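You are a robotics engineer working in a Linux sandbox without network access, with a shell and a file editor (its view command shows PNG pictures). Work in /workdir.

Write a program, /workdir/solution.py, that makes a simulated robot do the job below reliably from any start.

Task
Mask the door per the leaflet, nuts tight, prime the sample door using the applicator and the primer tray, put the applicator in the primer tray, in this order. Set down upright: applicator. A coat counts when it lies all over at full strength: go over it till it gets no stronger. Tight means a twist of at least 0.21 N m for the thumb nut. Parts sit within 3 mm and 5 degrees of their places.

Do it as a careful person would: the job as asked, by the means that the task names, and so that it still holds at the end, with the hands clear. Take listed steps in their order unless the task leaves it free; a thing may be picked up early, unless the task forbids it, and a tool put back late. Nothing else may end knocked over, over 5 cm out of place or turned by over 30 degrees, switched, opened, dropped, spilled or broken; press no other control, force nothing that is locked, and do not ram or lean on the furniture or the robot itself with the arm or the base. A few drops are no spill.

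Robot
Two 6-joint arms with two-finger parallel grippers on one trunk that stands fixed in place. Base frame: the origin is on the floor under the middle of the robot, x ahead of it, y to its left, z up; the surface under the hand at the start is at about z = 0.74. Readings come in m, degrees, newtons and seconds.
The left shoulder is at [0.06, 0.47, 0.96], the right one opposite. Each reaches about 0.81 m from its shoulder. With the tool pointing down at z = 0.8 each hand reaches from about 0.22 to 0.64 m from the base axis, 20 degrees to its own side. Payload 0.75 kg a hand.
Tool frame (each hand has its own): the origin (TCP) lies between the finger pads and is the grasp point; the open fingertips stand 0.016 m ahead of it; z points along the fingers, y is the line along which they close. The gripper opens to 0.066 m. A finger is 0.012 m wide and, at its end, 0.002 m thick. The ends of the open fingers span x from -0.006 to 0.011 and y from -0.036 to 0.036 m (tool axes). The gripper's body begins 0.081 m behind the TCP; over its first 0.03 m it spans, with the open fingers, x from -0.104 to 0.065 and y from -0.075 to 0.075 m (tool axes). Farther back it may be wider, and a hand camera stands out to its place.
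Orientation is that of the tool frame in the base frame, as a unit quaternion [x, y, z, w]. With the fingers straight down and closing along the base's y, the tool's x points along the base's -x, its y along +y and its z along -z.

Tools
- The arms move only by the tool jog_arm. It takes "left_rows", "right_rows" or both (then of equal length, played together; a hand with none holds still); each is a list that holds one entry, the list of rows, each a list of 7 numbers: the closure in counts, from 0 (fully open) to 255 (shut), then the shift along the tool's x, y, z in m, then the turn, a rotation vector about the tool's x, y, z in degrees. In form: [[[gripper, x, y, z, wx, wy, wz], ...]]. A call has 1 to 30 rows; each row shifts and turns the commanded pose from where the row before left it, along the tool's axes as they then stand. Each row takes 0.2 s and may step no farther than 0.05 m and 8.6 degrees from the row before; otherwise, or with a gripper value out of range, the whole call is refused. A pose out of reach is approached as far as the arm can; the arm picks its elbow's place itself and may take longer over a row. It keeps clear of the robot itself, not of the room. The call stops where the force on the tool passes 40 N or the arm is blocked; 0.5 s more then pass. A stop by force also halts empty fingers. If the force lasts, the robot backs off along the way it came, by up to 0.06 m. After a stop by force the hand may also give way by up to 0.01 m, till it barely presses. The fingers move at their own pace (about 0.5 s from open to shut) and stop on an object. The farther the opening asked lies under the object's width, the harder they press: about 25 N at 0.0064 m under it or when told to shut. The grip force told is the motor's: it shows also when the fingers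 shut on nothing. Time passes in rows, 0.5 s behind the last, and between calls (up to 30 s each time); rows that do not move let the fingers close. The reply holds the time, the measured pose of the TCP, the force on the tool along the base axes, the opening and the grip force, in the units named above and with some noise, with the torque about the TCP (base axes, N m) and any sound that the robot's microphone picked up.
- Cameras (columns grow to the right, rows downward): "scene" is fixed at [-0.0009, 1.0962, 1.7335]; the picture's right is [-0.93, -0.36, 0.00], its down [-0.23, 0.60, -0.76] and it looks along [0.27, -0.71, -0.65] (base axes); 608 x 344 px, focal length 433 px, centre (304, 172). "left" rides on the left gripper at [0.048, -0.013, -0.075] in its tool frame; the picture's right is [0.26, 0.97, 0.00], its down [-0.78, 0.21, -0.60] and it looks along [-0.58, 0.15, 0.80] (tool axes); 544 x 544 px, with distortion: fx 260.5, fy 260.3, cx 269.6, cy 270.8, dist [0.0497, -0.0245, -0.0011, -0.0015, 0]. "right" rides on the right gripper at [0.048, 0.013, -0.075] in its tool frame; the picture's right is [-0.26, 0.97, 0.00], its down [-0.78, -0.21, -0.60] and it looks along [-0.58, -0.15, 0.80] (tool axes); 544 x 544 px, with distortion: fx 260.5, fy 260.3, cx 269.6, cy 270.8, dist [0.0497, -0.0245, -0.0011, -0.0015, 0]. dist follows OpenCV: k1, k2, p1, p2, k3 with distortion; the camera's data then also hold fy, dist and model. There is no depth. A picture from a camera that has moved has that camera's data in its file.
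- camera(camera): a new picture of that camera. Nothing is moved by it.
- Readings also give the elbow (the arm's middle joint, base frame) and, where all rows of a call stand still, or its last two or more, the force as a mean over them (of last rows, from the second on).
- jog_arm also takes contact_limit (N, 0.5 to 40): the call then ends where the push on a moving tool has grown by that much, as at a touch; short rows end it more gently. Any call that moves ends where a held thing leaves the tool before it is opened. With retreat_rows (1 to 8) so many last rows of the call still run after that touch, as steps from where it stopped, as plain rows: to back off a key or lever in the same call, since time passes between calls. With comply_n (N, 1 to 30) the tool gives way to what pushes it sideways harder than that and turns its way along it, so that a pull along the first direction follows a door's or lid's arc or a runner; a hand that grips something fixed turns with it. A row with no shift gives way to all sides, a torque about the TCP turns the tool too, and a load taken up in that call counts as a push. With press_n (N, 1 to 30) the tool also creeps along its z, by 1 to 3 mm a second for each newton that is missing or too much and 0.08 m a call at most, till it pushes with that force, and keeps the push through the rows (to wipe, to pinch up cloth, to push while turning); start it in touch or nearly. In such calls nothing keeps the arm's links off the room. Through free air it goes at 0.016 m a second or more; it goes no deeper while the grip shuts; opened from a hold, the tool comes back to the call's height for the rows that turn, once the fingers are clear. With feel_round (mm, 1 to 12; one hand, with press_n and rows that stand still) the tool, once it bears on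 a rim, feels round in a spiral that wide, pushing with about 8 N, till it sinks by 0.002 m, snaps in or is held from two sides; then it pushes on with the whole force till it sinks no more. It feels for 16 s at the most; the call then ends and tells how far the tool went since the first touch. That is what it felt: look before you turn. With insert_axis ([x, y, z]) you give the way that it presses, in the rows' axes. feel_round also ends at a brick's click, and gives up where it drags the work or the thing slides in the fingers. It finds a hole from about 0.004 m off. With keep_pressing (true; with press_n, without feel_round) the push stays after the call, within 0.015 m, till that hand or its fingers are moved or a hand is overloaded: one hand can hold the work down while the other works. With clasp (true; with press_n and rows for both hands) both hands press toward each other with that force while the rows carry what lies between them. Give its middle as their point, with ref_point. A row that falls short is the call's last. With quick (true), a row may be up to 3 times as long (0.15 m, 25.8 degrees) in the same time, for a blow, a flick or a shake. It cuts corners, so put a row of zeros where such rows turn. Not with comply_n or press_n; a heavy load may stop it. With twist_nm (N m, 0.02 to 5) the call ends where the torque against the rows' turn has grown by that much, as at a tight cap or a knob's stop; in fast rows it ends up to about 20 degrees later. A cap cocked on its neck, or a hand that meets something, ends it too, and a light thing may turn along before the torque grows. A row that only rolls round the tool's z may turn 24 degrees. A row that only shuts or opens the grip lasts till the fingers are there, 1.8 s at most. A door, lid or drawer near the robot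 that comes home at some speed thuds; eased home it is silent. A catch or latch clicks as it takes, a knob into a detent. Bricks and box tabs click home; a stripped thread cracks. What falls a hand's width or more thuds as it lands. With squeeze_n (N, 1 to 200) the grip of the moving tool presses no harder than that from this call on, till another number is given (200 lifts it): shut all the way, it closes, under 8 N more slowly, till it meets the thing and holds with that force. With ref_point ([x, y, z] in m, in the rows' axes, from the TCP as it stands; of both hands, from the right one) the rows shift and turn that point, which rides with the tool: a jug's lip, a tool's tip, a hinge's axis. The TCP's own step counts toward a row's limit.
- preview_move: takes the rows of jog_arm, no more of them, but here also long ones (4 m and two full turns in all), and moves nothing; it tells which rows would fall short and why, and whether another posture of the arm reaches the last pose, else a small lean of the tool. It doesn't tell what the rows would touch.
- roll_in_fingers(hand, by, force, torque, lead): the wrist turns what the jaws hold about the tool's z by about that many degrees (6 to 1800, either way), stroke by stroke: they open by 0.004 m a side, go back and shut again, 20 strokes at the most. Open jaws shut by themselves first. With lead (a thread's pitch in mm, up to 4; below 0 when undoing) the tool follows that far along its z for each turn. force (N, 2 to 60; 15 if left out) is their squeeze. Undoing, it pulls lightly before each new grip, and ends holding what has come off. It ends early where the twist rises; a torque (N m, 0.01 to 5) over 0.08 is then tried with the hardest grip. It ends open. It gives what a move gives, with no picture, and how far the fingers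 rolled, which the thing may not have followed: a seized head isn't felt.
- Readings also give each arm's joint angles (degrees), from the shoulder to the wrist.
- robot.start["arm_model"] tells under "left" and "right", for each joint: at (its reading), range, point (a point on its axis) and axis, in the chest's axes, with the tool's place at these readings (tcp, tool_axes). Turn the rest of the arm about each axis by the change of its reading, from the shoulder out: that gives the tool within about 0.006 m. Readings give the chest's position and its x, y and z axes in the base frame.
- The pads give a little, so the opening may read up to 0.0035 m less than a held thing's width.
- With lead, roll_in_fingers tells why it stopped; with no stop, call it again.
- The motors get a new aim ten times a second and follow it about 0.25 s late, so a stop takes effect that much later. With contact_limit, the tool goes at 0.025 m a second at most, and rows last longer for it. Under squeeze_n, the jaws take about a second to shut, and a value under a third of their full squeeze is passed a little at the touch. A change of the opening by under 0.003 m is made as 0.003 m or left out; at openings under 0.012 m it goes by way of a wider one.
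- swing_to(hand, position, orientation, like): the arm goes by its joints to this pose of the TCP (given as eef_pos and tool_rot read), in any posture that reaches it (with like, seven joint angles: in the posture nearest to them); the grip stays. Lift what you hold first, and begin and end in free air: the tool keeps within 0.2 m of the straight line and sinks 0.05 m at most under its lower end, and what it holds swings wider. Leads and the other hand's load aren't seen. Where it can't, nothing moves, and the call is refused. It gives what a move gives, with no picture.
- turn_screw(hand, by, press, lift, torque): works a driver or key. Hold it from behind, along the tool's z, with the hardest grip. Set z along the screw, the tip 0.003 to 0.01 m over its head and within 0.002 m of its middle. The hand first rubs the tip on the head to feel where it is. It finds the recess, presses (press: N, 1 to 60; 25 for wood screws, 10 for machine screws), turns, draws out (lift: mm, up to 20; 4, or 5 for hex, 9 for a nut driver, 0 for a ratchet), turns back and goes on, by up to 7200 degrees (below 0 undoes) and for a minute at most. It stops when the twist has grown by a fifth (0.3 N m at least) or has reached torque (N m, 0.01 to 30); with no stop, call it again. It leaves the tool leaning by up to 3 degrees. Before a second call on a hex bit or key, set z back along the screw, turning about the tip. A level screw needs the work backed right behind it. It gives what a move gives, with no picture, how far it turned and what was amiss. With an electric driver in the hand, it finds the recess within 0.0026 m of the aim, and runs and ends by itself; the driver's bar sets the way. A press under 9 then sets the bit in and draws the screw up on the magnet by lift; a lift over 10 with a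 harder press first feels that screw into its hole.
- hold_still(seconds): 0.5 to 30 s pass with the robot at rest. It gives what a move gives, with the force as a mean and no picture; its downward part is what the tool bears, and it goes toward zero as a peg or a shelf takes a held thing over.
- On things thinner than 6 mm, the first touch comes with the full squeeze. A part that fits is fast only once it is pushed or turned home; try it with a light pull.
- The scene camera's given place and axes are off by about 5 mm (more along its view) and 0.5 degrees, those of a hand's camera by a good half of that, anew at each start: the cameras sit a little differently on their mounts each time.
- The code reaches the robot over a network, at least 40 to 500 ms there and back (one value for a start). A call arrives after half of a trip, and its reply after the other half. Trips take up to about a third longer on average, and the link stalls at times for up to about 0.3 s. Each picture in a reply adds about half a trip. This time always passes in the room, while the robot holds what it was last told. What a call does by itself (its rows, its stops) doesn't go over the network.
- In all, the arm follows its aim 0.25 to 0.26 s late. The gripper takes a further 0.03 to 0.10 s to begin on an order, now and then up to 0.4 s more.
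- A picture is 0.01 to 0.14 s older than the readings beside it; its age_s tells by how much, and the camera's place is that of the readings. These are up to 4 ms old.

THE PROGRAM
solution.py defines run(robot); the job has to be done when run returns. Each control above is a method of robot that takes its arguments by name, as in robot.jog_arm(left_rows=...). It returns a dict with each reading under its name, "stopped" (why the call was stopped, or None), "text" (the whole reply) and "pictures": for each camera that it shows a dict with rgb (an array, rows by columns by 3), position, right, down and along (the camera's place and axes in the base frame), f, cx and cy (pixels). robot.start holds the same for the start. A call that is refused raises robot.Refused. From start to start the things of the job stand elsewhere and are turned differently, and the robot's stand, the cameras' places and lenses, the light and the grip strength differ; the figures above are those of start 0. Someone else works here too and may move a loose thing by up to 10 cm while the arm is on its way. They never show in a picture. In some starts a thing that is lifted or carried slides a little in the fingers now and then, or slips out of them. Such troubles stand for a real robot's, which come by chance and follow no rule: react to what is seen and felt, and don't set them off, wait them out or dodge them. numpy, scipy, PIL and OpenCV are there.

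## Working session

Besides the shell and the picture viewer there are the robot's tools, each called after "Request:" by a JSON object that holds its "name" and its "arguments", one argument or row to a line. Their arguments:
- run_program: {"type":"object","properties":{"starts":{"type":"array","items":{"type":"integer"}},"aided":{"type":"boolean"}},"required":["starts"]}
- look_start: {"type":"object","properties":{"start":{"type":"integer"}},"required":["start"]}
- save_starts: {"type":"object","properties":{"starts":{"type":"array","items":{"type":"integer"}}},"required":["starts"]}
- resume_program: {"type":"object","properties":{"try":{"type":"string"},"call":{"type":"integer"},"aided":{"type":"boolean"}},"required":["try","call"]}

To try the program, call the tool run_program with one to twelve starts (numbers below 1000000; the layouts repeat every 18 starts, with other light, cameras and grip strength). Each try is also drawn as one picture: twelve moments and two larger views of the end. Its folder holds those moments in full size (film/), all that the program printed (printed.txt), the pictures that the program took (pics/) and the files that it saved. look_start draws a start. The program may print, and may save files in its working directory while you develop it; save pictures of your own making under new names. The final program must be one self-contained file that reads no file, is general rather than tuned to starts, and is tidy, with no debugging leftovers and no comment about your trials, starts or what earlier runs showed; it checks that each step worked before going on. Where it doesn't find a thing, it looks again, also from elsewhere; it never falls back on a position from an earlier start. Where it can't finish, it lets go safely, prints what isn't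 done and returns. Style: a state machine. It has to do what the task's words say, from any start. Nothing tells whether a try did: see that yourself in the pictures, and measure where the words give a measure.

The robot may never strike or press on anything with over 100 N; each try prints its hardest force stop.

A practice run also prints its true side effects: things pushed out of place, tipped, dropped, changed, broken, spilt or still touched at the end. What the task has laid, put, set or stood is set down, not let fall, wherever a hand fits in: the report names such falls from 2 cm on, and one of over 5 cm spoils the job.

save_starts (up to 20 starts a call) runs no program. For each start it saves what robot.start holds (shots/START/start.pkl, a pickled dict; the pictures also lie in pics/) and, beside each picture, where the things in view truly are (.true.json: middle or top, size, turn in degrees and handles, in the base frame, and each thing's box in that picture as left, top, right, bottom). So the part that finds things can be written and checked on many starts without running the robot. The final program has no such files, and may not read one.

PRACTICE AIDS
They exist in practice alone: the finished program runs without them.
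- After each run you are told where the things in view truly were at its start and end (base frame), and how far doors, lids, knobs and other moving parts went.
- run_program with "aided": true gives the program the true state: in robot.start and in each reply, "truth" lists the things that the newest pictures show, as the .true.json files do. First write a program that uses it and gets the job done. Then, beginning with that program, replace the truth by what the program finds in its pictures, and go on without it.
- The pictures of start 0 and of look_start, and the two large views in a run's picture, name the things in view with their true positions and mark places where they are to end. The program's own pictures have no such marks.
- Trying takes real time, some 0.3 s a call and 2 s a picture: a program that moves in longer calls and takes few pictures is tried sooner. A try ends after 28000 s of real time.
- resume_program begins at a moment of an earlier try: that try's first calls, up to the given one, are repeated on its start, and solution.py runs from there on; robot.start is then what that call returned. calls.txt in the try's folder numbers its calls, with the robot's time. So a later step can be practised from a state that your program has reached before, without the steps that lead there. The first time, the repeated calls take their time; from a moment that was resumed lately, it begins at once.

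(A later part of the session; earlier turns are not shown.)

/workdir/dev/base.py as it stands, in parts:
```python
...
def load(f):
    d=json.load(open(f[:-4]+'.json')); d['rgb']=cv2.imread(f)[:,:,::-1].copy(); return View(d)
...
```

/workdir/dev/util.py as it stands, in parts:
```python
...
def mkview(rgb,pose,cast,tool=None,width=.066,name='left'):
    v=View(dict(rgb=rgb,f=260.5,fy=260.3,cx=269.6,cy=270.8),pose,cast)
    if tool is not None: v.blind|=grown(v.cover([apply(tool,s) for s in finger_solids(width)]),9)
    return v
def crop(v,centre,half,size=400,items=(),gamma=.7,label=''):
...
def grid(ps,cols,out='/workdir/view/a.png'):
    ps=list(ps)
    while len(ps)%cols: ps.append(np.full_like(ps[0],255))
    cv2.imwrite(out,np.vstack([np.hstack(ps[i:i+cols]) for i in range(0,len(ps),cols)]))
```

```bash
cd /workdir; cat src/c_eye.py
```

```text
from b_shapes import *


# ---------------------------------------------------------------- seeing

CONTRAST = {'wood': (0.6, 0.4, 0.0), 'blue': (-1.0, 0.0, 1.0), 'orange': (1.0, 0.0, -1.0),
            'green': (-0.5, 1.0, -0.5), 'black': (-0.33, -0.33, -0.33), 'white': (0.33, 0.33, 0.33)}


def camera_pose(picture):
    u, _, vt = np.linalg.svd(np.c_[picture['right'], picture['down'], picture['along']])
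    return frame(u @ vt, picture['position'])


def chroma(rgb):
    """Log ratios of red and of blue to green, and the brightness."""
    level = np.log(cv2.GaussianBlur(rgb.astype(np.float32), (0, 0), 0.8) + 8)
    return level[..., 0] - level[..., 1], level[..., 2] - level[..., 1], np.exp(level.mean(2)) - 8


def colour_cast(rgb):
    """The chroma and the brightness of the greys in a picture."""
    red, blue, light = chroma(rgb)
    grey = (light > 62) & (light < 227) & (np.hypot(red, blue) < 0.25)
    greys = np.c_[red[grey], blue[grey], light[grey]]
    cast = np.median(greys, 0)
    for _ in range(3):
        cast = np.median(greys[np.linalg.norm(greys[:, :2] - cast[:2], axis=1) < 0.1], 0)
    return cast


def sample(image, pixels, outside=0, mode=cv2.INTER_LINEAR):
    pixels = pixels.astype(np.float32)
    return cv2.remap(image, pixels[..., 0], pixels[..., 1], mode, borderValue=outside)


def grown(mask, size):
    return cv2.dilate(mask.astype(np.uint8), np.ones((size, size), np.uint8)) > 0


class View:
    """A picture freed of lens distortion and colour cast, with its camera's pose in the work frame."""

    def __init__(self, picture, pose, cast):
        self.pose = pose
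        self.focal = np.array([picture['f'], picture.get('fy', picture['f'])])
        self.centre = np.array([picture['cx'], picture['cy']])
        matrix = np.array([[self.focal[0], 0, self.centre[0]], [0, self.focal[1], self.centre[1]], [0, 0, 1]])
        self.size = picture['rgb'].shape[:2]
        maps = cv2.initUndistortRectifyMap(matrix, np.array(picture.get('dist', np.zeros(5)), float), None,
                                           matrix, self.size[::-1], cv2.CV_32FC1)
        self.rgb = cv2.remap(picture['rgb'], *maps, cv2.INTER_CUBIC)
        self.balance = np.exp([-cast[0], 0, -cast[1]])
        red, blue, light = chroma(self.rgb)
        red, blue, warm = red - cast[0], blue - cast[1], red - blue - cast[0] + cast[1]
        wood = (warm > 0.16) & (warm < 0.7) & (blue < -0.1) & (red > -0.03) & (light > 70)
        if wood.any():
            wood &= light > 0.66 * np.percentile(light[wood], 70)
        plain = np.hypot(red, blue) < 0.3
        black = plain & (light < 58)
        self.masks = {'wood': wood, 'black': black,
                      'orange': (warm > 0.62) & (blue < -0.25) & (red > 0.2) & (light > 35),
                      'blue': (warm < -0.24) & (blue > 0.14) & (light > 45),
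                      'green': (red + blue < -0.36) & (red < -0.2) & (light > 30),
                      'white': plain & (light > min(1.25 * cast[2], 225))}
        self.blind = grown(self.rgb.max(2) == 0, 5)
        self.dark = grown(cv2.morphologyEx(black.astype(np.uint8), cv2.MORPH_OPEN, np.ones((7, 7), np.uint8)), 3)

    def hidden(self, colour):
        """Where a thing of this colour could be without showing."""
        return self.blind if colour in ('black', 'white') else self.blind & ~self.masks[colour] | self.dark

    def project(self, points):
        """Pixels and depths of points."""
        seen = (points - self.pose[:3, 3]) @ self.pose[:3, :3]
        return seen[..., :2] / np.maximum(seen[..., 2:], 1e-4) * self.focal + self.centre, seen[..., 2]

    def cover(self, solids):
        """The mask of convex bodies, each given by points on its edges."""
        mask = np.zeros(self.size, np.uint8)
        for solid in solids:
            pixels, depth = self.project(solid)
            pixels = pixels[(depth > 0.004) & (np.abs(pixels).max(1) < 20000)]
            if len(pixels) > 2:
                cv2.fillConvexPoly(mask, cv2.convexHull(np.round(pixels * 8).astype(np.int32)), 1, shift=3)
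        return mask > 0

    def outline(self, edges, pose):
        """Of these edge samples, those on the outline: their places, pixels and outward normals."""
        eye = apply(inverse(pose), self.pose[:3, 3]) - edges[:, 0]
        edges = edges[(eye * edges[:, 3]).sum(1) * (eye * edges[:, 4]).sum(1) < 0]
        pixels, depth = self.project(apply(pose, edges[:, 0]))
        along, outward = (self.project(apply(pose, edges[:, 0] + 1e-4 * edges[:, k]))[0] - pixels for k in (1, 2))
        normals = unit(along[:, ::-1] * (1, -1) + 1e-12)
        normals *= np.sign((normals * outward).sum(1))[:, None]
        inside = (depth > 0.02) & (pixels > 4).all(1) & (pixels < np.array(self.size[::-1]) - 5).all(1)
        return edges[inside, 0], pixels[inside], normals[inside]

    def match(self, shape, pose, reach):
        """Pairs samples of the shape's outline with the nearest edges of its colour.

        Gives the places on the shape, the pixels found, the normals, and how many samples should show.
        """
        def across(pixels, steps):
            return pixels[:, None] + np.asarray(steps, float)[:, None] * normals[:, None]

        places, pixels, normals = self.outline(shape.edges, pose)
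        if len(places) and len(shape.solids) > 1:
            body = self.cover([apply(pose, s) for s in shape.solids]).astype(np.float32)
            clear = sample(body, across(pixels, [2.5]))[:, 0] < 0.5
            places, pixels, normals = places[clear], pixels[clear], normals[clear]
        extras = [self.outline(h, pose) for h in shape.holes] if reach <= 4 else []
        searched = len(places) + sum(len(e[0]) for e in extras)
        if shape.lines is not None and reach <= 4:
            extras.append(self.outline(shape.lines, pose))
        places, pixels, normals = (np.concatenate(x) for x in zip((places, pixels, normals), *extras))
        if not len(places):
            return places, pixels, normals, 0
        hidden, colour = (m.astype(np.float32) for m in (self.hidden(shape.colour), self.masks[shape.colour]))
        due = (sample(hidden, across(pixels, [-3, 0, 3]), 1).max(1) < 0.01).sum()
        steps = np.arange(-reach - 2, reach + 3.0)
        inside = sample(colour, across(pixels, steps)) > 0.5
        ends = inside[:, :-3] & inside[:, 1:-2] & ~inside[:, 2:-1] & ~inside[:, 3:]
        distance = np.where(ends, steps[1:-2] + 0.5, 1e3)
        distance = distance[np.arange(len(places)), np.abs(distance).argmin(1)]
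        distance[searched:] = np.where(inside[searched:, reach - 1], 0, 1e3)
        good = distance < 1e3
        pixels = pixels + (good * distance)[:, None] * normals
        good &= sample(hidden, across(pixels, [-3, 0, 3]), 1).max(1) < 0.01
        contrast = self.rgb.astype(np.float32) @ np.float32(CONTRAST[shape.colour] * self.balance)
        steps = np.arange(-4, 4.01, 0.25)
        profile = sum(sample(contrast, across(pixels + k * normals[:, ::-1] * (1, -1), steps), mode=cv2.INTER_CUBIC)
                      for k in (-0.8, 0, 0.8)) / 3
        slope = profile[:, :-4] - profile[:, 4:]
        good &= slope.max(1) > 6
        slope = np.maximum(slope - 0.5 * slope.max(1, keepdims=True), 0)
        pixels = pixels + (slope @ steps[2:-2] / (slope.sum(1) + 1e-9))[:, None] * normals
        return places[good], pixels[good], normals[good], due


class Fit:
    """The pose at which a shape's outline lies on the edges of its colour in some views.

    The spread tells how far the guess may be off, along and about the axes of the work frame.
    """

    def __init__(self, shape, guess, views, spread, reaches=(16, 8, 4, 3)):
        self.pose, self.count, self.share = guess, 0, 0.0
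        prior = 1 / np.square(spread)
        for reach in np.repeat(reaches, 2):
            matches = [view.match(shape, self.pose, reach) for view in views]
            if sum(len(m[0]) for m in matches) < 8:
                return
            scale = max(0.5, reach / 6)
            for _ in range(4):
                misses, slopes = (np.concatenate(x) for x in zip(*map(self.misfit, views, matches)))
                weighted = slopes.T / (scale ** 2 + misses ** 2)
                self.information = weighted @ slopes
                self.pose = nudged(self.pose, -np.linalg.solve(self.information + np.diag(prior),
                                                               weighted @ misses + prior * change_of(guess, self.pose)))
        self.count = int((np.abs(misses) < 1.2).sum())
        self.share = self.count / max(1, sum(m[3] for m in matches))

    def misfit(self, view, match):
        places, found, normals, _ = match
        points = apply(self.pose, places)
        pixels, depth = view.project(points)
        pull = np.c_[normals * view.focal, -((pixels - view.centre) * normals).sum(1)] / depth[:, None]
        pull = pull @ view.pose[:3, :3].T
        return ((pixels - found) * normals).sum(1), np.c_[pull, np.cross(points - self.pose[:3, 3], pull)]


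def evidence(views, colour, height, low, high, cell):
    """A map of a level plane: up to 1 where the views show the colour, down to -1 where they show another."""
    grid = np.stack(np.meshgrid(*(np.arange(a, b, cell) for a, b in zip(low, high)), [height], indexing='ij'), -1)
    votes, voters = np.zeros((2,) + grid.shape[:2], np.float32)
    for view in views:
        pixels, depth = view.project(grid[:, :, 0])
        seen = (depth > 0.03) & (sample(view.hidden(colour).astype(np.float32), pixels, 1) < 0.5)
        votes += seen * (2 * sample(view.masks[colour].astype(np.float32), pixels) - 1)
        voters += seen
    return votes / np.maximum(voters, 1)


def best_places(views, colour, polygon, height, low, high, yaws, count, cell=0.003):
    """Where on a level plane the colour best fills the polygon and ends at its rim: scores and poses."""
    chart = evidence(views, colour, height, low, high, cell)
    half = int(np.linalg.norm(polygon, axis=1).max() / cell) + 5
    scores = []
    for yaw in yaws:
        inner = np.zeros((2 * half + 1,) * 2, np.uint8)
        corners = polygon @ rot_z(yaw)[:2, :2].T / cell + half
        cv2.fillConvexPoly(inner, np.round(corners[:, ::-1] * 8).astype(np.int32), 1, shift=3)
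        rim = grown(inner, 7) & ~grown(inner, 3)
        pattern = 0.65 * inner / inner.sum() - 0.35 * rim / rim.sum()
        scores.append(cv2.filter2D(chart, -1, pattern.astype(np.float32), borderType=cv2.BORDER_CONSTANT))
    best, turn = np.max(scores, 0), np.argmax(scores, 0)
    found = []
    for _ in range(count):
        i, j = np.unravel_index(best.argmax(), best.shape)
        found.append((best[i, j], frame(rot_z(yaws[turn[i, j]]), (low[0] + i * cell, low[1] + j * cell, 0))))
        cv2.circle(best, (int(j), int(i)), int(0.7 * np.ptp(polygon, axis=0).min() / cell), -1.0, -1)
    return found
```

```bash
cd /workdir; cat src/d_arm.py; cat dev/x_cal.py; cat dev/mk2.sh; cat dev/util.py
```

```text
from c_eye import *


# ---------------------------------------------------------------- one arm

OPEN_WIDTH = 0.066


def lofted(sections, spacing):
    """Points on the skin of a body along the tool's z, given by sections (z, x0, x1, y0, y1)."""
    sections = np.array(sections)
    points = []
    for near, far in zip(sections, sections[1:]):
        for z, x0, x1, y0, y1 in np.linspace(near, far, 2 + int(abs(far[0] - near[0]) / spacing)):
            xs, ys = (np.linspace(a, b, 2 + int((b - a) / spacing)) for a, b in ((x0, x1), (y0, y1)))
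            points += [(x, y, z) for x in xs for y in ys if x in (x0, x1) or y in (y0, y1) or z == sections[0, 0]]
    return np.unique(np.round(points, 5), axis=0)


FINGER = lofted([(0.016, -0.003, 0.009, 0.0, 0.003), (-0.036, -0.014, 0.018, 0.002, 0.028)], 0.006)
KNUCKLE = lofted([(-0.036, -0.014, 0.018, 0.002, 0.028), (-0.050, -0.017, 0.031, 0.003, 0.031),
                  (-0.081, -0.021, 0.026, 0.004, 0.035)], 0.012)
BODY = lofted([(-0.081, -0.104, 0.065, -0.075, 0.075), (-0.111, -0.104, 0.065, -0.075, 0.075),
               (-0.200, -0.040, 0.040, -0.040, 0.040)], 0.02)


def finger_solids(width):
    return [(part + (0, width / 2, 0)) * (1, side, 1) for part in (FINGER, KNUCKLE) for side in (1, -1)]


def closure_for(width):
    return int(np.clip(round(255 * (1 - width / OPEN_WIDTH)), 0, 255))


class Arm:
    """An arm with its hand camera: corrects its readings by a calibration and leads its joints past friction."""

    # Joint zeros, shoulder place and tilt, camera mount, sag of the joints under load.
    USUAL = np.r_[np.zeros(17), np.array([0, -0.02, -0.09, -0.19, -0.09, 0]) * DEG]
    SPREAD = np.r_[np.array([3, 1.5, 1, 3, 2, 2.5]) * DEG, 0.03, 0.03, 0.005, [0.5 * DEG] * 2,
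                   [0.004] * 3, [0.25 * DEG] * 3, np.array([1e-3, 0.03, 0.08, 0.15, 0.1, 1e-3]) * DEG]
    GIVE = np.array([0.45, 0.41, 0.23, 2.0, 0.62, 0.0]) * DEG  # of the joints' drives, per newton metre

    def __init__(self, robot, name, base):
        self.robot, self.name = robot, name
        self.side = 1 if name == 'left' else -1
        self.shoulder = np.array(robot.start['arm_model'][name]['point'][1])
        self.base = base
        self.errors = self.USUAL.copy()
        self.sightings = []
        self.closure = 0
        self.note(robot.start)
        picture = robot.start['pictures'][name]
        self.mount = inverse(forward(self.read)) @ inverse(self.root) @ camera_pose(picture)
        self.cast = colour_cast(picture['rgb'])
        self.aim = self.read.copy()

    def note(self, reply):
        """Takes in the readings of a reply, merging the joint angles and the pose for their digits."""
        self.reply = reply
        self.root = frame(np.array(reply['chest axes']).T, reply['chest position']) @ frame(at=self.shoulder)
        q = np.delete(reply[f'{self.name}_joint angles'], 2) * DEG * np.where([1, 0, 0, 1, 0, 1], -self.side, 1)
        tool = frame(Rotation.from_quat(reply[f'{self.name}_tool_rot']).as_matrix(), reply[f'{self.name}_eef_pos'])
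        weight = np.repeat([10.0, 0.9], 3)
        slopes = jacobian(q) * weight[:, None]
        miss = change_of(forward(q), inverse(self.root) @ tool) * weight
        self.read = q + np.linalg.solve(slopes.T @ slopes + np.eye(6), slopes.T @ miss)
        self.width = reply[f'{self.name}_width']

    # -- calibration

    def true_joints(self, read, errors):
        return read + errors[:6] + errors[17:] * gravity_load(read)

    def true_root(self, errors):
        return nudged(self.base @ self.root, np.r_[errors[6:11], 0])

    def tool_at(self, read, errors=None):
        errors = self.errors if errors is None else errors
        return self.true_root(errors) @ forward(self.true_joints(read, errors))

    def camera_at(self, read, errors=None):
        errors = self.errors if errors is None else errors
        return self.tool_at(read, errors) @ nudged(self.mount, errors[11:17])

    @property
    def tool(self):
        return self.tool_at(self.read)

    def solve(self, tool, leeway=0.0):
        """The readings at which the tool truly has this pose; None where the arm cannot get there."""
        q = backward(inverse(self.true_root(self.errors)) @ tool)
        if q is None:
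            return None
        read = 2 * q - self.true_joints(q, self.errors)
        return read if (read > JOINT_LOW - leeway).all() and (read < JOINT_HIGH + leeway).all() else None

    def calibrate(self):
        """Fits the errors of the arm and its camera to all its sightings of the door."""
        def misses(scaled):
            errors = self.USUAL + scaled * self.SPREAD
            return np.concatenate([scaled] + [weight @ change_of(np.eye(4), self.camera_at(read, errors) @ door)
                                              for read, door, weight in self.sightings])

        result = least_squares(misses, (self.errors - self.USUAL) / self.SPREAD, loss='soft_l1', f_scale=2, max_nfev=15)
        self.errors = self.USUAL + result.x * self.SPREAD

    def sight(self, view, fit):
        doubt = 4 * np.linalg.inv(fit.information + np.eye(6)) + np.diag(np.repeat([2e-4, 8e-4], 3) ** 2)
        self.sightings.append((view.read, inverse(view.pose) @ fit.pose, np.linalg.cholesky(np.linalg.inv(doubt)).T))
        self.calibrate()

    def look(self):
        picture = self.robot.camera(camera=self.name)['pictures'][self.name]
        read = backward(inverse(self.root) @ camera_pose(picture) @ inverse(self.mount))
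        view = View(picture, self.camera_at(read), self.cast)
        view.read = read
        return view

    # -- motion

    def slack(self, q):
        """How far the command lies from each joint when its friction bears nothing."""
        load = gravity_load(q)
        return np.array([0, 0.17 - 0.185 * load[1], -0.15, -load[3], -0.11 - 0.5 * load[4], 0]) * DEG

    def breakaway(self, q, way):
        """How much farther it must lie for the joint to move this way."""
        load = gravity_load(q)[1]
        rising, falling = [0.16, 0.35 + 0.066 * load, 0.38, 0.18, 0.25, 0.08], [0.17, 0.3 + 0.15 * load, 0.42, 0.18, 0.26, 0.08]
        return way * np.where(way > 0, rising, falling) * DEG

    def strain(self):
        """How far the command lies beyond the slack, judged from the motors' force."""
        _, points, axes = linkage(self.read)
        force = self.reply.get(f'{self.name}_mean force', self.reply[f'{self.name}_contact_force'])
        return -(np.cross(axes, points[3] - points) @ force + axes @ self.reply[f'{self.name}_ft_torque']) * self.GIVE

    def send(self, aims, **options):
        """Plays commanded joint angles as rows; returns why the robot stopped, if it did."""
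        rows, last = [], forward(self.aim)
        for aim in aims:
            step = inverse(last) @ forward(aim)
            turn = vector_of(step[:3, :3])
            parts = 1 + int(max(np.linalg.norm(step[:3, 3]) / 0.049, np.linalg.norm(turn) / (8.5 * DEG)))
            for k in range(parts):
                shift = turn_of(-turn * k / parts) @ step[:3, 3] / parts
                rows.append([self.closure, *np.round(np.r_[shift, turn / parts / DEG], 7).tolist()])
            last = last @ step
        self.aim = np.array(aims[-1])
        for k in range(0, len(rows), 30):
            self.note(self.robot.jog_arm(**{f'{self.name}_rows': [rows[k:k + 30]]}, **options))
            if self.reply['stopped']:
                return self.reply['stopped']
        return None

    def led(self, path):
        """The commands that take the joints through these readings."""
        aims, far, way = [], self.read, np.zeros(6)
        for q in path:
            way = np.where(np.abs(q - far) > 0.06 * DEG, np.sign(q - far), way)
            far = np.where((q - far) * way > 0, q, far)
            aims.append(q + self.slack(q) + self.breakaway(q, way))
        return aims

    def play(self, path, rest=True, **options):
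        """Moves through joint readings, one a row, from free air; at rest no joint is left creeping."""
        self.aim = self.read + self.slack(self.read) + self.strain()
        aims = self.led(path)
        if rest:
            aims += [aims[-1]] * 2 + [path[-1] + self.slack(path[-1])] * 4
        return self.send(aims, **options)

    def swing(self, end, pace=1.0, rest=True):
        start = self.read
        length = np.linalg.norm(np.diff([forward(q)[:3, 3] for q in np.linspace(start, end, 9)], axis=0), axis=1).sum()
        count = 1 + int(max(length / 0.028, np.abs(end - start).max() / (5 * DEG)) / pace)
        eased = (1 - np.cos(np.arange(1, count + 1) * np.pi / count)) / 2
        return self.play(start + np.outer(eased, end - start), rest)

    def line(self, start, end, step):
        """The readings along a straight move of the tool."""
        change = change_of(start, end)
        count = 1 + int(max(np.linalg.norm(change[:3]), 0.15 * np.linalg.norm(change[3:])) / step)
        path = [self.solve(nudged(start, change * k / count), 6 * DEG) for k in range(1, count + 1)]
        if any(q is None for q in path):
            raise Trouble(f'the {self.name} arm does not reach')
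        return path

    def glide(self, end, step=0.006, rest=True, **options):
        return self.play(self.line(self.tool, end, step), rest, **options)

    def settle(self, goal, tolerance, point=np.zeros(3), swivel=0.03, tries=6):
        """Corrects with as few joints as will do, till a point that rides with the tool is at its place.

        An error of heading counts as a shift at the swivel's distance.
        """
        weight = np.array([1, 1, 0.5, 0.035, 0.035, swivel])
        for _ in range(tries):
            tool = self.tool
            miss = change_of(tool @ frame(at=point), goal @ frame(at=point)) * weight
            if np.linalg.norm(miss) < tolerance:
                return True
            slopes = np.array([change_of(tool @ frame(at=point), self.tool_at(self.read + 1e-4 * e) @ frame(at=point))
                               for e in np.eye(6)]).T * 1e4 * weight[:, None]
            options = []
            for used in itertools.product((0, 1), (0, 1) if abs(miss[2]) > 0.0015 else (0,), *[(0, 1)] * 4):
                step = np.linalg.lstsq(slopes * used, miss, rcond=1e-6)[0] * used
                options.append((np.sum((slopes @ step - miss) ** 2) + sum(used) * 0.00025 ** 2, step))
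            self.play([self.read + min(options, key=lambda option: option[0])[1]])
        return False

    def grip(self, width, rows=2, **options):
        self.closure = closure_for(width)
        return self.send([self.aim] * rows, **options)
from d_arm import *
import pickle
np.set_printoptions(precision=3,suppress=True,linewidth=170)
def setup(robot,n=10):
    V=[View(p,shifted(camera_pose(p),(0,0,-.74)),colour_cast(p['rgb'])) for p in robot.start['pictures'].values()]
    sc,T=max((best_places([v],'wood',DOOR.prisms[0][0],DOOR_TOP,(.15,-.5),(.85,.5),np.arange(-30,31,5)*DEG,1,.005)[0] for v in V),key=lambda a:a[0])
    base=inverse(frame(at=T[:3,3]+(0,0,.74)))
    arms=[Arm(robot,h,base) for h in('left','right')]
    for a in arms: a.park=a.solve(frame(pointing(-a.side*.35),apply(base,(.30,a.side*.47,1.0)))); a.swing(a.park)
    rng=np.random.default_rng(0)
    for a in arms:
        sh=a.true_root(a.errors)[:3,3]; az=np.arctan2(-sh[1],-sh[0]); C=[]
        while len(C)<120:
            R=pointing(az,rng.uniform(-15,50)*DEG,rng.uniform(-25,25)*DEG)@rot_z(rng.uniform(-100,100)*DEG)
            T=frame(R,DOOR_TOP*UP-R@[-.3,0,.95]*rng.uniform(.2,.3)-R@a.mount[:3,3]); q=a.solve(T)
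            if q is None: continue
            P=apply(T,np.vstack([BODY]+finger_solids(.066)))
            if P[:,2].min()<.11 or (P[:,0]-.6*P[:,2]).max()>.08: continue
            c0=inverse(a.camera_at(q)); J=np.array([change_of(np.eye(4),a.camera_at(q,a.errors+1e-3*e)@c0) for e in np.diag(a.SPREAD)]).T*1e3/np.repeat([3e-4,1.5e-3],3)[:,None]
            C.append((q,J.T@J))
        H=np.eye(23); S=[]
        for k in range(n):
            i=max(range(len(C)),key=lambda i:np.linalg.slogdet(H+C[i][1])[1]); q,h=C.pop(i); H+=h; S.append(q)
        while S:
            q=S.pop(min(range(len(S)),key=lambda i:np.abs(S[i]-a.read).max())); a.swing(q,1.3,False); v=a.look()
            g=best_places([v],'wood',DOOR.prisms[0][0],DOOR_TOP,(-.25,-.25),(.25,.25),np.arange(-10,11,5)*DEG,1,.004)[0][1] if len(a.sightings)<2 else np.eye(4)
            f=Fit(DOOR,g,[v],[.03]*3+[.08]*3,(30,16,8,4,3))
            
            if f.count>100 and f.share>.7: a.sight(v,f)

        a.swing(a.park)
    return arms
#!/bin/bash
# concatenate source modules (and an experiment) into one program
cd /workdir; cat "$@" | grep -v -E '^from [a-z]_[a-z]+ import' > solution.py
import sys,glob,pickle,time; sys.path.insert(0,'/workdir/src')
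from d_arm import *
np.set_printoptions(precision=3,suppress=True,linewidth=170)
def mkview(rgb,pose,cast,tool=None,width=.066,name='left'):
    v=View(dict(rgb=rgb,f=260.5,fy=260.3,cx=269.6,cy=270.8),pose,cast)
    if tool is not None: v.blind|=grown(v.cover([apply(tool,s) for s in finger_solids(width)]),9)
    return v
def crop(v,centre,half,size=400,items=(),gamma=.7,label=''):
    c,d=v.project(np.array(centre)); h=half/d*v.focal[0]; k=size/(2*h)
    A=np.array([[-k,0,size/2+k*c[0]],[0,-k,size/2+k*c[1]]])
    im=cv2.warpAffine(v.rgb,A,(size,size),flags=cv2.INTER_CUBIC); im=(255*(im/255.)**gamma).astype(np.uint8)[:,:,::-1].copy()
    for P,col in items:
        px=v.project(P)[0] if P.shape[1]==3 else P
        for p in px@A[:,:2].T+A[:,2]:
            if np.abs(p).max()<5000: cv2.circle(im,(int(p[0]*4),int(p[1]*4)),4,col,-1,cv2.LINE_AA,2)
    cv2.putText(im,label,(3,14),0,.45,(0,0,255)); return im
def grid(ps,cols,out='/workdir/view/a.png'):
    ps=list(ps)
    while len(ps)%cols: ps.append(np.full_like(ps[0],255))
    cv2.imwrite(out,np.vstack([np.hstack(ps[i:i+cols]) for i in range(0,len(ps),cols)]))
```

View /workdir/start0/pics/000_scene.png

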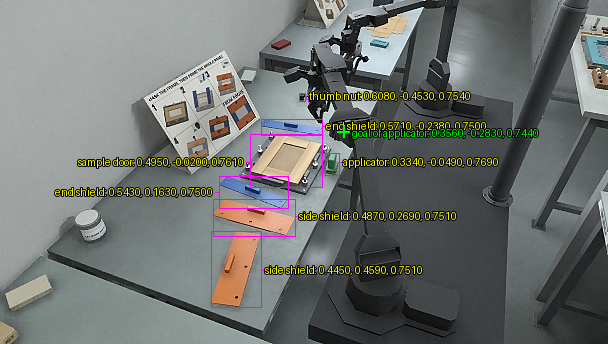

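```bash
cd /workdir; cat shots/0/pics/000_scene.true.json | head -c 5000; echo; ls shots/0 shots/0/pics; cat dev/x4.py; cat dev/t9.py; cat dev/t8.py
```

```text
{"time_s": 0.0, "things": [{"name": "end shield", "centre": [0.543, 0.163, 0.75], "size": [0.05, 0.244, 0.021], "yaw": -96.0, "tilt": 0, "foot_top_z": [0.74, 0.761], "box": [219, 176, 288, 208]}, {"name": "side shield", "centre": [0.487, 0.269, 0.751], "size": [0.25, 0.077, 0.022], "yaw": 2.0, "tilt": 0, "foot_top_z": [0.74, 0.762], "box": [213, 199, 295, 236]}, {"name": "end shield", "centre": [0.571, -0.238, 0.75], "size": [0.05, 0.244, 0.021], "yaw": 97.0, "tilt": 0, "foot_top_z": [0.74, 0.761], "box": [261, 119, 322, 135]}, {"name": "side shield", "centre": [0.445, 0.459, 0.751], "size": [0.25, 0.077, 0.022], "yaw": 103.0, "tilt": 0, "foot_top_z": [0.74, 0.762], "box": [211, 231, 261, 307]}, {"name": "thumb nut", "centre": [0.608, -0.453, 0.754], "size": [0.028, 0.028, 0.028], "yaw": -11.0, "tilt": 0, "foot_top_z": [0.74, 0.768], "box": [299, 93, 305, 101]}, {"name": "thumb nut", "centre": [0.522, -0.396, 0.754], "size": [0.028, 0.028, 0.028], "yaw": -41.0, "tilt": 0, "foot_top_z": [0.74, 0.768]}, {"name": "applicator", "centre": [0.334, -0.049, 0.769], "size": [0.06, 0.04, 0.058], "yaw": 97.0, "tilt": 0, "foot_top_z": [0.74, 0.798], "box": [325, 153, 339, 175]}, {"name": "sample door", "centre": [0.495, -0.02, 0.761], "size": [0.24, 0.18, 0.018], "yaw": -90.0, "tilt": 0, "foot_top_z": [0.752, 0.77], "box": [250, 134, 322, 187]}, {"name": "primer tray", "centre": [0.356, -0.283, 0.749], "size": [0.11, 0.1, 0.018], "yaw": 86.0, "tilt": 0, "foot_top_z": [0.74, 0.758]}, {"name": "mask tray", "top": [0.356, -0.283, 0.744], "size": [0.104, 0.094], "yaw": 86.0}]}
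shots/0:
pics
start.pkl

shots/0/pics:
000_left.json
000_left.png
000_left.true.json
000_right.json
000_right.png
000_right.true.json
000_scene.json
000_scene.png
000_scene.true.json
from x_cal import *
def run(robot):
    tr=robot.start['truth']; arms=setup(robot); out=[]
    for a in arms: tr=tr+robot.camera(camera=a.name)['truth']
    door=np.array([t for t in tr if t['name']=='sample door'][0]['centre']); door[2]=.74; seen=[]
    items=[]
    for t in tr:
        if 'centre' in t and t['name'] not in('leaflet','painted swatch','sample door') and t['centre'] not in seen: seen.append(t['centre']); items.append((t['name'],np.array(t['centre'])-door,t['yaw']))
    items+=[('stud',np.array([-.108,0,.045]),0),('pin',np.array([-.108,-.1,.04]),0)]
    for name,c,yaw in items:
        a=arms[int(c[1]<0.01)]; sh=a.true_root(a.errors)[:3,3]; az=np.arctan2(*(c-sh)[1::-1]); n=0
        for da,lean,d in ((0,50,.19),(-50,45,.19),(50,45,.19),(0,5,.2),(-25,35,.2),(25,35,.2)):
            R=pointing(az+da*DEG,lean*DEG); T=frame(R,c-R@[-.2,0,.98]*d-R@a.mount[:3,3]); q=a.solve(T)
            if q is None or n>=4: continue
            P=apply(T,np.vstack([BODY]+finger_solids(.066)))
            if P[:,2].min()<.075 or (P[:,0]-.6*P[:,2]).max()>.1 or P[P[:,0]<.2-door[0]][:,2].min(initial=1)<.1: continue
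            up=a.solve(shifted(a.tool,(0,0,.05)),.1); u2=a.solve(shifted(T,(0,0,.05)),.1)
            if up is not None: a.swing(up,rest=False)
            if u2 is not None: a.swing(u2,rest=False)
            a.swing(q); v=a.look(); n+=1; out.append((name,c,yaw,a.name,v.rgb,v.pose,a.cast,a.tool))
        up=a.solve(shifted(a.tool,(0,0,.06)),.1)
        if up is not None: a.swing(up,rest=False)
        a.swing(a.park,rest=False)
    pickle.dump(out,open('log.pkl','wb'))
from util import *
out=pickle.load(open('../runs/006_start3/log.pkl','rb'))[1]
cast=np.array([0,0,140]); ims=[]
def boxpts(x0,x1,y0,y1,z0,z1): return prism_edges(np.array([(x0,y0),(x1,y0),(x1,y1),(x0,y1)]),z0,z1)[:,0]
parts=[boxpts(-.104,-.03,-.026,.026,-.150,-.081),boxpts(.03,.065,-.005,.03,-.105,-.07),boxpts(-.024,.024,-.075,.075,-.105,-.081),boxpts(-.03,.03,-.03,.03,-.22,-.105)]
for rgb,pose,tool,read in out[:5]:
    v=mkview(rgb,pose,cast); v.rgb=rgb
    ims.append(crop(v,apply(tool,(0,0,-.09)),.14,530,[(apply(tool,p),(0,0,255)) for p in parts]+[(apply(tool,p),(0,255,0)) for p in finger_solids(.066)],.5))
o=[o for o in pickle.load(open('../runs/009_start7/log.pkl','rb')) if o[0]=='primer tray']
v=mkview(o[0][4],o[0][5],o[0][6]); v.rgb=o[0][4]; T=frame(rot_z(o[0][2]*DEG),(*o[0][1][:2],0))
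ims.append(crop(v,T[:3,3],.09,530,[(apply(T,boxpts(-.055,.055,-.05,.05,0,.018)),(0,0,255)),(apply(T,boxpts(-.052,.052,-.047,.047,.004,.0041)),(255,0,0))],1))
grid(ims,3)
from util import *
from scipy.optimize import minimize
def rounded(l,w,r):
    return np.array([(sx*(l/2-r)+r*np.cos(a),sy*(w/2-r)+r*np.sin(a)) for k,(sx,sy) in enumerate(((1,1),(-1,1),(-1,-1),(1,-1))) for a in (k+np.array([0,.5,1]))*np.pi/2])
M={'thumb nut':([28,16,16,28],lambda p:Shape('black',[(circle(p[0]),p[2],p[3]),(circle(p[1]),0,p[2])])),
'applicator':([60,40,8,16,45,22,58],lambda p:Shape('green',[(rectangle(p[0],p[1]),p[2],p[3]),(rounded(p[4],p[5],.004),p[3],p[6]-.001)])),
'end shield':([244,50,3,56,14,21,108,9],lambda p:Shape('blue',[(rectangle(p[0],p[1]),0,p[2]),(rectangle(p[3],p[4]),p[2],p[5])],[circle(p[7],s*p[6]) for s in(1,-1)])),
'side shield':([250,77,3,6,58,14,22,21.5,24.5,9],lambda p:Shape('orange',[(rectangle(p[0],p[1]),p[2],p[3]),(rectangle(p[4],p[5],0,-p[7]),p[3],p[6])],[circle(p[9],s*.1,p[8]) for s in(1,0,-1)]))}
ims=[]
for s in (3,7):
  out=pickle.load(open(f'../runs/009_start{s}/log.pkl','rb')); G={}
  for o in out: G.setdefault((o[0],tuple(o[1]),o[2]),[]).append(mkview(o[4],o[5],o[6],o[7]))
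  for (name,c,yaw),V in G.items():
    if name not in M: continue
    p0,mk=M[name]; p=np.array(p0)/1000; sh=mk(p); sp=[.01,.01,.0004,.002,.002,.1 if name!='thumb nut' else 1e-4]
    for v in V: l=chroma(v.rgb)[2]; v.masks['black']=l<95 if name=='thumb nut' else v.masks['black']
    f=max((Fit(sh,frame(rot_z(yaw*DEG+k*np.pi/2),(c[0],c[1],0)),V,sp,(8,4,3)) for k in range(4)),key=lambda f:f.count)
    for it in range(3):
        # linearised parameter fit: move matched places with the parameters
        sh=mk(p); base=np.concatenate([sh.edges]+sh.holes)[:,0]; ms=[v.match(sh,f.pose,3) for v in V]; r,J=(np.concatenate(x) for x in zip(*map(f.misfit,V,ms)))
        from scipy.spatial import cKDTree
        idx=cKDTree(base).query(np.concatenate([m[0] for m in ms]))[1]; cols=[]
        for e in np.eye(len(p)):
            for h in (1e-7,-1e-7):
                s2=mk(p+h*e); b2=np.concatenate([s2.edges]+s2.holes)[:,0]
                if len(b2)==len(base): break
            cols.append((J[:,:3]*((b2-base)[idx]@f.pose[:3,:3].T)).sum(1)/h if len(b2)==len(base) else r*0)
        A=np.c_[J,np.array(cols).T]; w=1/(.25+r*r); x=-np.linalg.solve(A.T@(A*w[:,None])+np.diag(1/np.r_[sp,[.002]*len(p)]**2),A.T@(w*r)); p=p+x[6:]; f.pose=nudged(f.pose,x[:6])
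    print(s,name,len(V),'n',f.count,'%.2f'%f.share,'rms %.2f'%r[np.abs(r)<1.2].std(),np.round(p*1000,1),'dpos',np.round((f.pose[:3,3]-np.r_[c[:2],0])*1000,1),'yaw %.1f'%((yaw_of(f.pose)/DEG-yaw+45)%90-45))
    if s==7 and name!='thumb nut':
        for v in V[:3]: ims.append(crop(v,f.pose[:3,3]+(0,0,.02),.06,530,[(apply(f.pose,np.concatenate(mk(p).solids)),(0,0,255))],1))
grid(ims[:6]+ims[-3:],3)
```

```bash
cd /workdir/dev; cat > t10.py <<'E'
from util import *
ims=[]
for s in (3,7):
  out=pickle.load(open(f'../runs/009_start{s}/log.pkl','rb'))
  print([(o[0],o[3]) for o in out])
  for nm,h in (('primer tray',.1),('applicator',.06),('thumb nut',.04)):
    for o in [o for o in out if o[0]==nm][:2]:
        v=mkview(o[4],o[5],o[6]); v.rgb=o[4]; ims.append(crop(v,o[1],h,390,gamma=1))
grid(ims,4)
E
python t10.py
```

```text
[('end shield', 'left'), ('end shield', 'left'), ('end shield', 'left'), ('end shield', 'left'), ('side shield', 'left'), ('side shield', 'left'), ('side shield', 'left'), ('side shield', 'left'), ('end shield', 'right'), ('end shield', 'right'), ('end shield', 'right'), ('end shield', 'right'), ('side shield', 'left'), ('side shield', 'left'), ('side shield', 'left'), ('side shield', 'left'), ('thumb nut', 'right'), ('thumb nut', 'right'), ('thumb nut', 'right'), ('thumb nut', 'right'), ('thumb nut', 'right'), ('thumb nut', 'right'), ('thumb nut', 'right'), ('thumb nut', 'right'), ('applicator', 'right'), ('applicator', 'right'), ('applicator', 'right'), ('applicator', 'right'), ('stud', 'right'), ('stud', 'right'), ('stud', 'right'), ('stud', 'right'), ('pin', 'right'), ('pin', 'right'), ('pin', 'right'), ('pin', 'right')]
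[('end shield', 'left'), ('end shield', 'left'), ('end shield', 'left'), ('end shield', 'left'), ('side shield', 'left'), ('side shield', 'left'), ('side shield', 'left'), ('side shield', 'left'), ('end shield', 'right'), ('end shield', 'right'), ('end shield', 'right'), ('end shield', 'right'), ('side shield', 'left'), ('side shield', 'left'), ('side shield', 'left'), ('side shield', 'left'), ('thumb nut', 'right'), ('thumb nut', 'right'), ('thumb nut', 'right'), ('thumb nut', 'right'), ('thumb nut', 'right'), ('thumb nut', 'right'), ('thumb nut', 'right'), ('thumb nut', 'right'), ('applicator', 'right'), ('applicator', 'right'), ('applicator', 'right'), ('applicator', 'right'), ('primer tray', 'right'), ('primer tray', 'right'), ('primer tray', 'right'), ('primer tray', 'right'), ('stud', 'right'), ('stud', 'right'), ('stud', 'right'), ('stud', 'right'), ('pin', 'right'), ('pin', 'right'), ('pin', 'right'), ('pin', 'right')]
```

View /workdir/view/a.png

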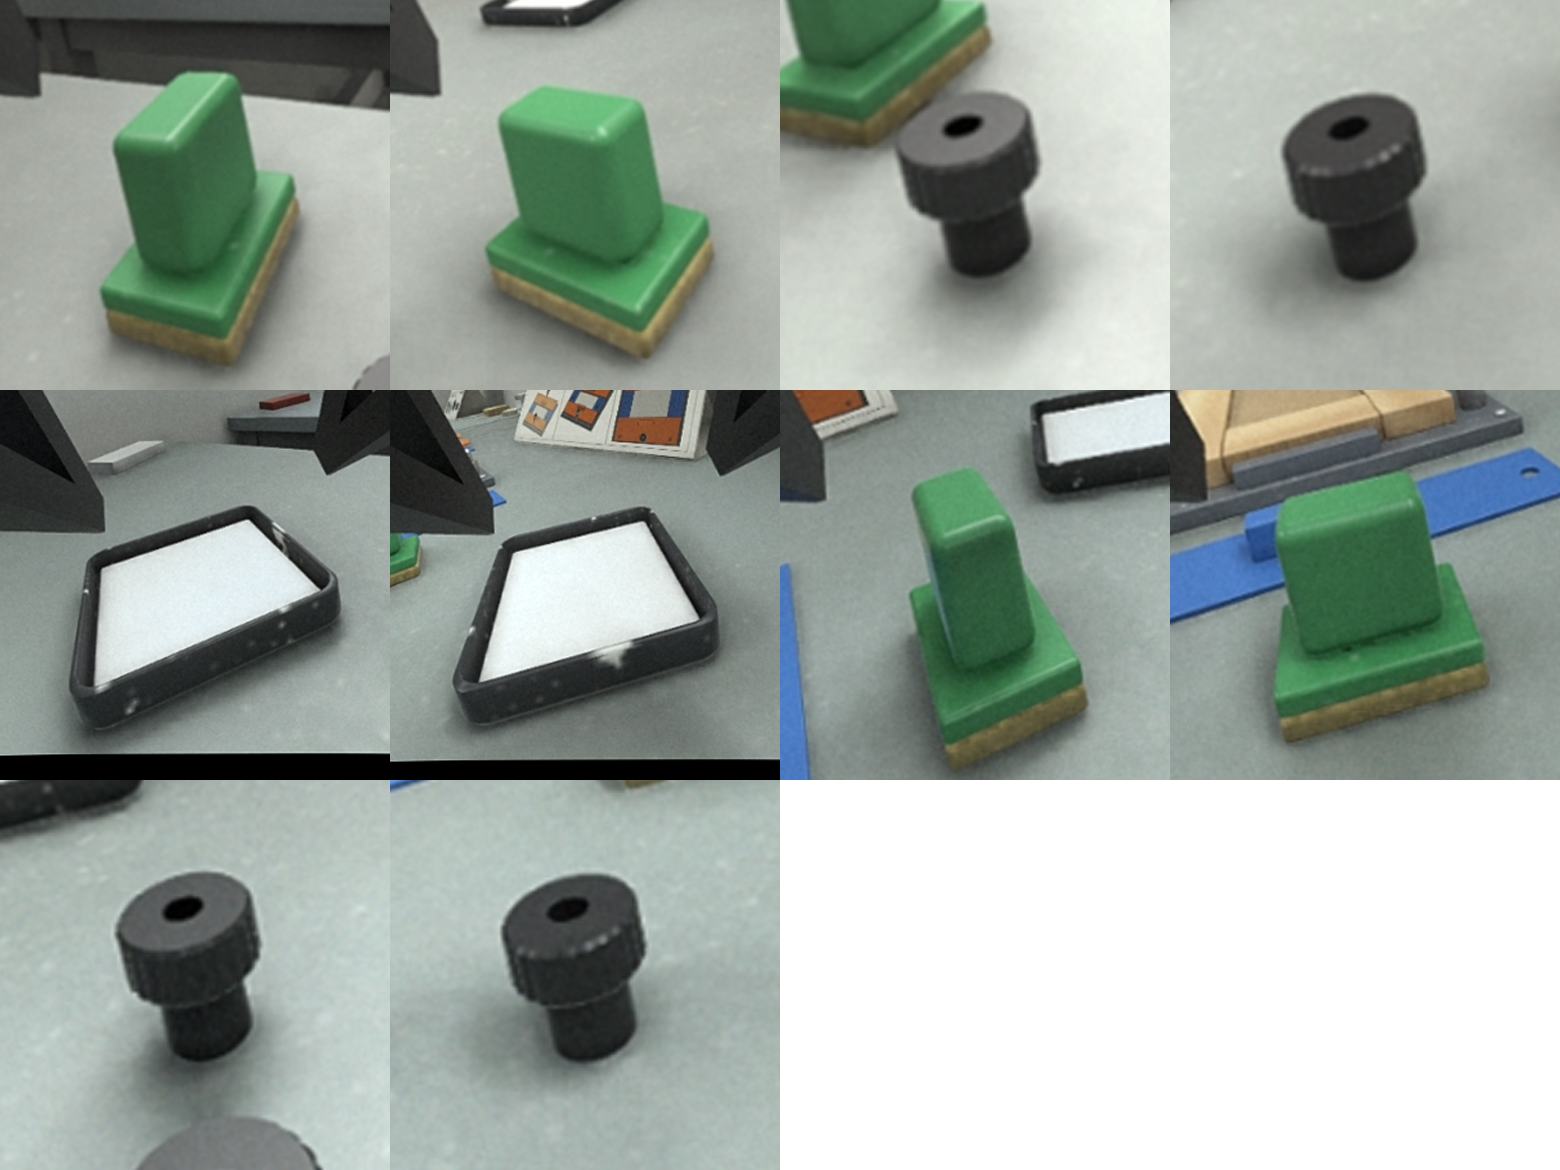

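```bash
cd /workdir/dev; cat > lay.py <<'E'
import json,glob,numpy as np
def layout(s):
    seen={}
    for f in glob.glob(f'/workdir/shots/{s}/pics/*.true.json'):
        for t in json.load(open(f))['things']:
            if 'centre' in t: seen[(t['name'],tuple(t['centre']))]=t
    return sorted(seen.values(),key=lambda t:(t['name'],-t['centre'][1]))
if __name__=='__main__':
  for s in range(18):
    print(s,' | '.join('%s %.2f %.2f %d'%(t['name'].replace(' ','')[:5],*t['centre'][:2],t['yaw']) for t in layout(s)))
E
python lay.py
```

```text
0 appli 0.33 -0.05 97 | endsh 0.54 0.16 -96 | endsh 0.57 -0.24 97 | prime 0.36 -0.28 86 | sampl 0.49 -0.02 -90 | sides 0.45 0.46 103 | sides 0.49 0.27 2 | thumb 0.52 -0.40 -41 | thumb 0.61 -0.45 -11
1 appli 0.34 -0.29 -69 | endsh 0.55 0.37 -91 | endsh 0.38 -0.11 -174 | leafl 0.76 0.10 -89 | prime 0.52 -0.06 27 | sampl 0.45 0.18 -90 | sides 0.45 0.62 155 | sides 0.47 0.46 -4 | thumb 0.29 -0.15 -74 | thumb 0.49 -0.31 23
2 appli 0.28 -0.17 23 | endsh 0.42 0.32 -92 | endsh 0.35 -0.06 -80 | leafl 0.69 0.13 -95 | prime 0.48 -0.18 -90 | sampl 0.40 0.13 -90 | sides 0.38 0.62 29 | sides 0.38 0.42 -1 | thumb 0.67 -0.17 -67 | thumb 0.39 -0.30 -116
3 appli 0.51 -0.44 -83 | endsh 0.56 0.27 95 | endsh 0.49 -0.12 -90 | prime 0.71 -0.20 102 | sampl 0.49 0.08 -90 | sides 0.46 0.57 27 | sides 0.53 0.37 0 | thumb 0.47 -0.20 -98 | thumb 0.43 -0.40 98
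4 appli 0.45 -0.36 130 | endsh 0.41 0.35 -88 | endsh 0.43 -0.03 -91 | prime 0.46 -0.23 174 | sampl 0.45 0.13 -90 | sides 0.44 0.63 -39 | sides 0.57 0.45 -3 | thumb 0.28 0.09 -22 | thumb 0.42 -0.12 -175
5 appli 0.29 0.01 -81 | endsh 0.45 0.38 -91 | endsh 0.46 -0.05 -68 | leafl 0.75 0.20 -80 | prime 0.42 -0.29 -142 | sampl 0.45 0.18 -90 | sides 0.54 0.62 11 | sides 0.46 0.47 -3 | thumb 0.46 -0.17 -111 | thumb 0.30 -0.25 -176
6 appli 0.37 -0.41 8 | endsh 0.43 0.19 -90 | endsh 0.49 -0.21 -92 | leafl 0.71 0.09 -81 | prime 0.74 -0.31 -95 | sampl 0.45 -0.02 -90 | sides 0.46 0.49 -23 | sides 0.42 0.31 -164 | thumb 0.28 -0.04 -79 | thumb 0.32 -0.18 54
7 appli 0.45 -0.18 -6 | endsh 0.48 0.26 -91 | endsh 0.44 -0.10 -90 | prime 0.55 -0.31 -115 | sampl 0.45 0.08 -90 | sides 0.50 0.53 -8 | sides 0.49 0.37 -5 | thumb 0.31 -0.28 54 | thumb 0.37 -0.30 -108
8 appli 0.50 -0.40 -87 | endsh 0.58 0.23 -92 | endsh 0.48 -0.18 -82 | prime 0.66 -0.40 41 | sampl 0.49 0.03 -90 | sides 0.51 0.52 -176 | sides 0.44 0.34 8 | thumb 0.46 -0.27 -46 | thumb 0.40 -0.41 -160
9 appli 0.39 -0.12 72 | endsh 0.47 0.29 -107 | endsh 0.29 -0.25 -179 | leafl 0.75 0.02 -85 | prime 0.54 -0.31 73 | sampl 0.45 0.08 -90 | sides 0.46 0.52 1 | sides 0.56 0.40 0 | thumb 0.37 -0.22 160 | thumb 0.43 -0.24 -79
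10 appli 0.32 -0.24 140 | endsh 0.38 0.29 -90 | endsh 0.42 -0.13 -89 | prime 0.51 -0.23 93 | sampl 0.45 0.08 -90 | sides 0.46 0.53 -22 | sides 0.46 0.39 -1 | thumb 0.31 -0.06 17 | thumb 0.60 -0.23 -94
11 appli 0.36 -0.28 -123 | endsh 0.50 0.22 -97 | endsh 0.46 -0.17 -101 | prime 0.49 -0.32 88 | sampl 0.49 0.03 -90 | sides 0.58 0.53 -2 | sides 0.55 0.33 2 | thumb 0.60 -0.26 112 | thumb 0.61 -0.38 3
12 appli 0.35 -0.21 38 | endsh 0.46 0.32 -94 | endsh 0.45 -0.09 -90 | prime 0.43 -0.31 91 | sampl 0.45 0.13 -90 | sides 0.50 0.60 50 | sides 0.48 0.41 4 | thumb 0.27 0.04 -19 | thumb 0.33 -0.02 -165
13 appli 0.54 -0.32 135 | endsh 0.43 0.27 81 | endsh 0.43 -0.13 -96 | leafl 0.71 0.09 -81 | prime 0.41 -0.36 106 | sampl 0.45 0.08 -90 | sides 0.40 0.55 -34 | sides 0.41 0.38 -2 | thumb 0.53 -0.21 -130 | thumb 0.27 -0.33 170
14 appli 0.31 -0.16 -87 | endsh 0.41 0.31 -88 | endsh 0.51 -0.12 -93 | prime 0.62 -0.27 -79 | sampl 0.45 0.13 -90 | sides 0.48 0.59 -57 | sides 0.42 0.41 2 | thumb 0.47 -0.27 73 | thumb 0.47 -0.36 159
15 appli 0.32 -0.41 94 | endsh 0.40 0.28 -89 | endsh 0.42 -0.20 2 | prime 0.55 -0.23 170 | sampl 0.40 0.08 -90 | sides 0.46 0.53 21 | sides 0.37 0.36 -2 | thumb 0.34 -0.20 -19 | thumb 0.32 -0.27 -144
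16 appli 0.24 -0.16 -26 | endsh 0.38 0.21 97 | endsh 0.42 -0.16 -84 | prime 0.50 -0.29 -117 | sampl 0.40 0.03 -90 | sides 0.39 0.50 47 | sides 0.43 0.31 4 | thumb 0.39 -0.27 26 | thumb 0.35 -0.40 168
17 appli 0.33 -0.20 77 | endsh 0.52 0.28 -94 | endsh 0.49 -0.12 -93 | prime 0.62 -0.23 -90 | sampl 0.49 0.08 -90 | sides 0.48 0.55 -54 | sides 0.47 0.37 2 | thumb 0.30 0.05 -104
```

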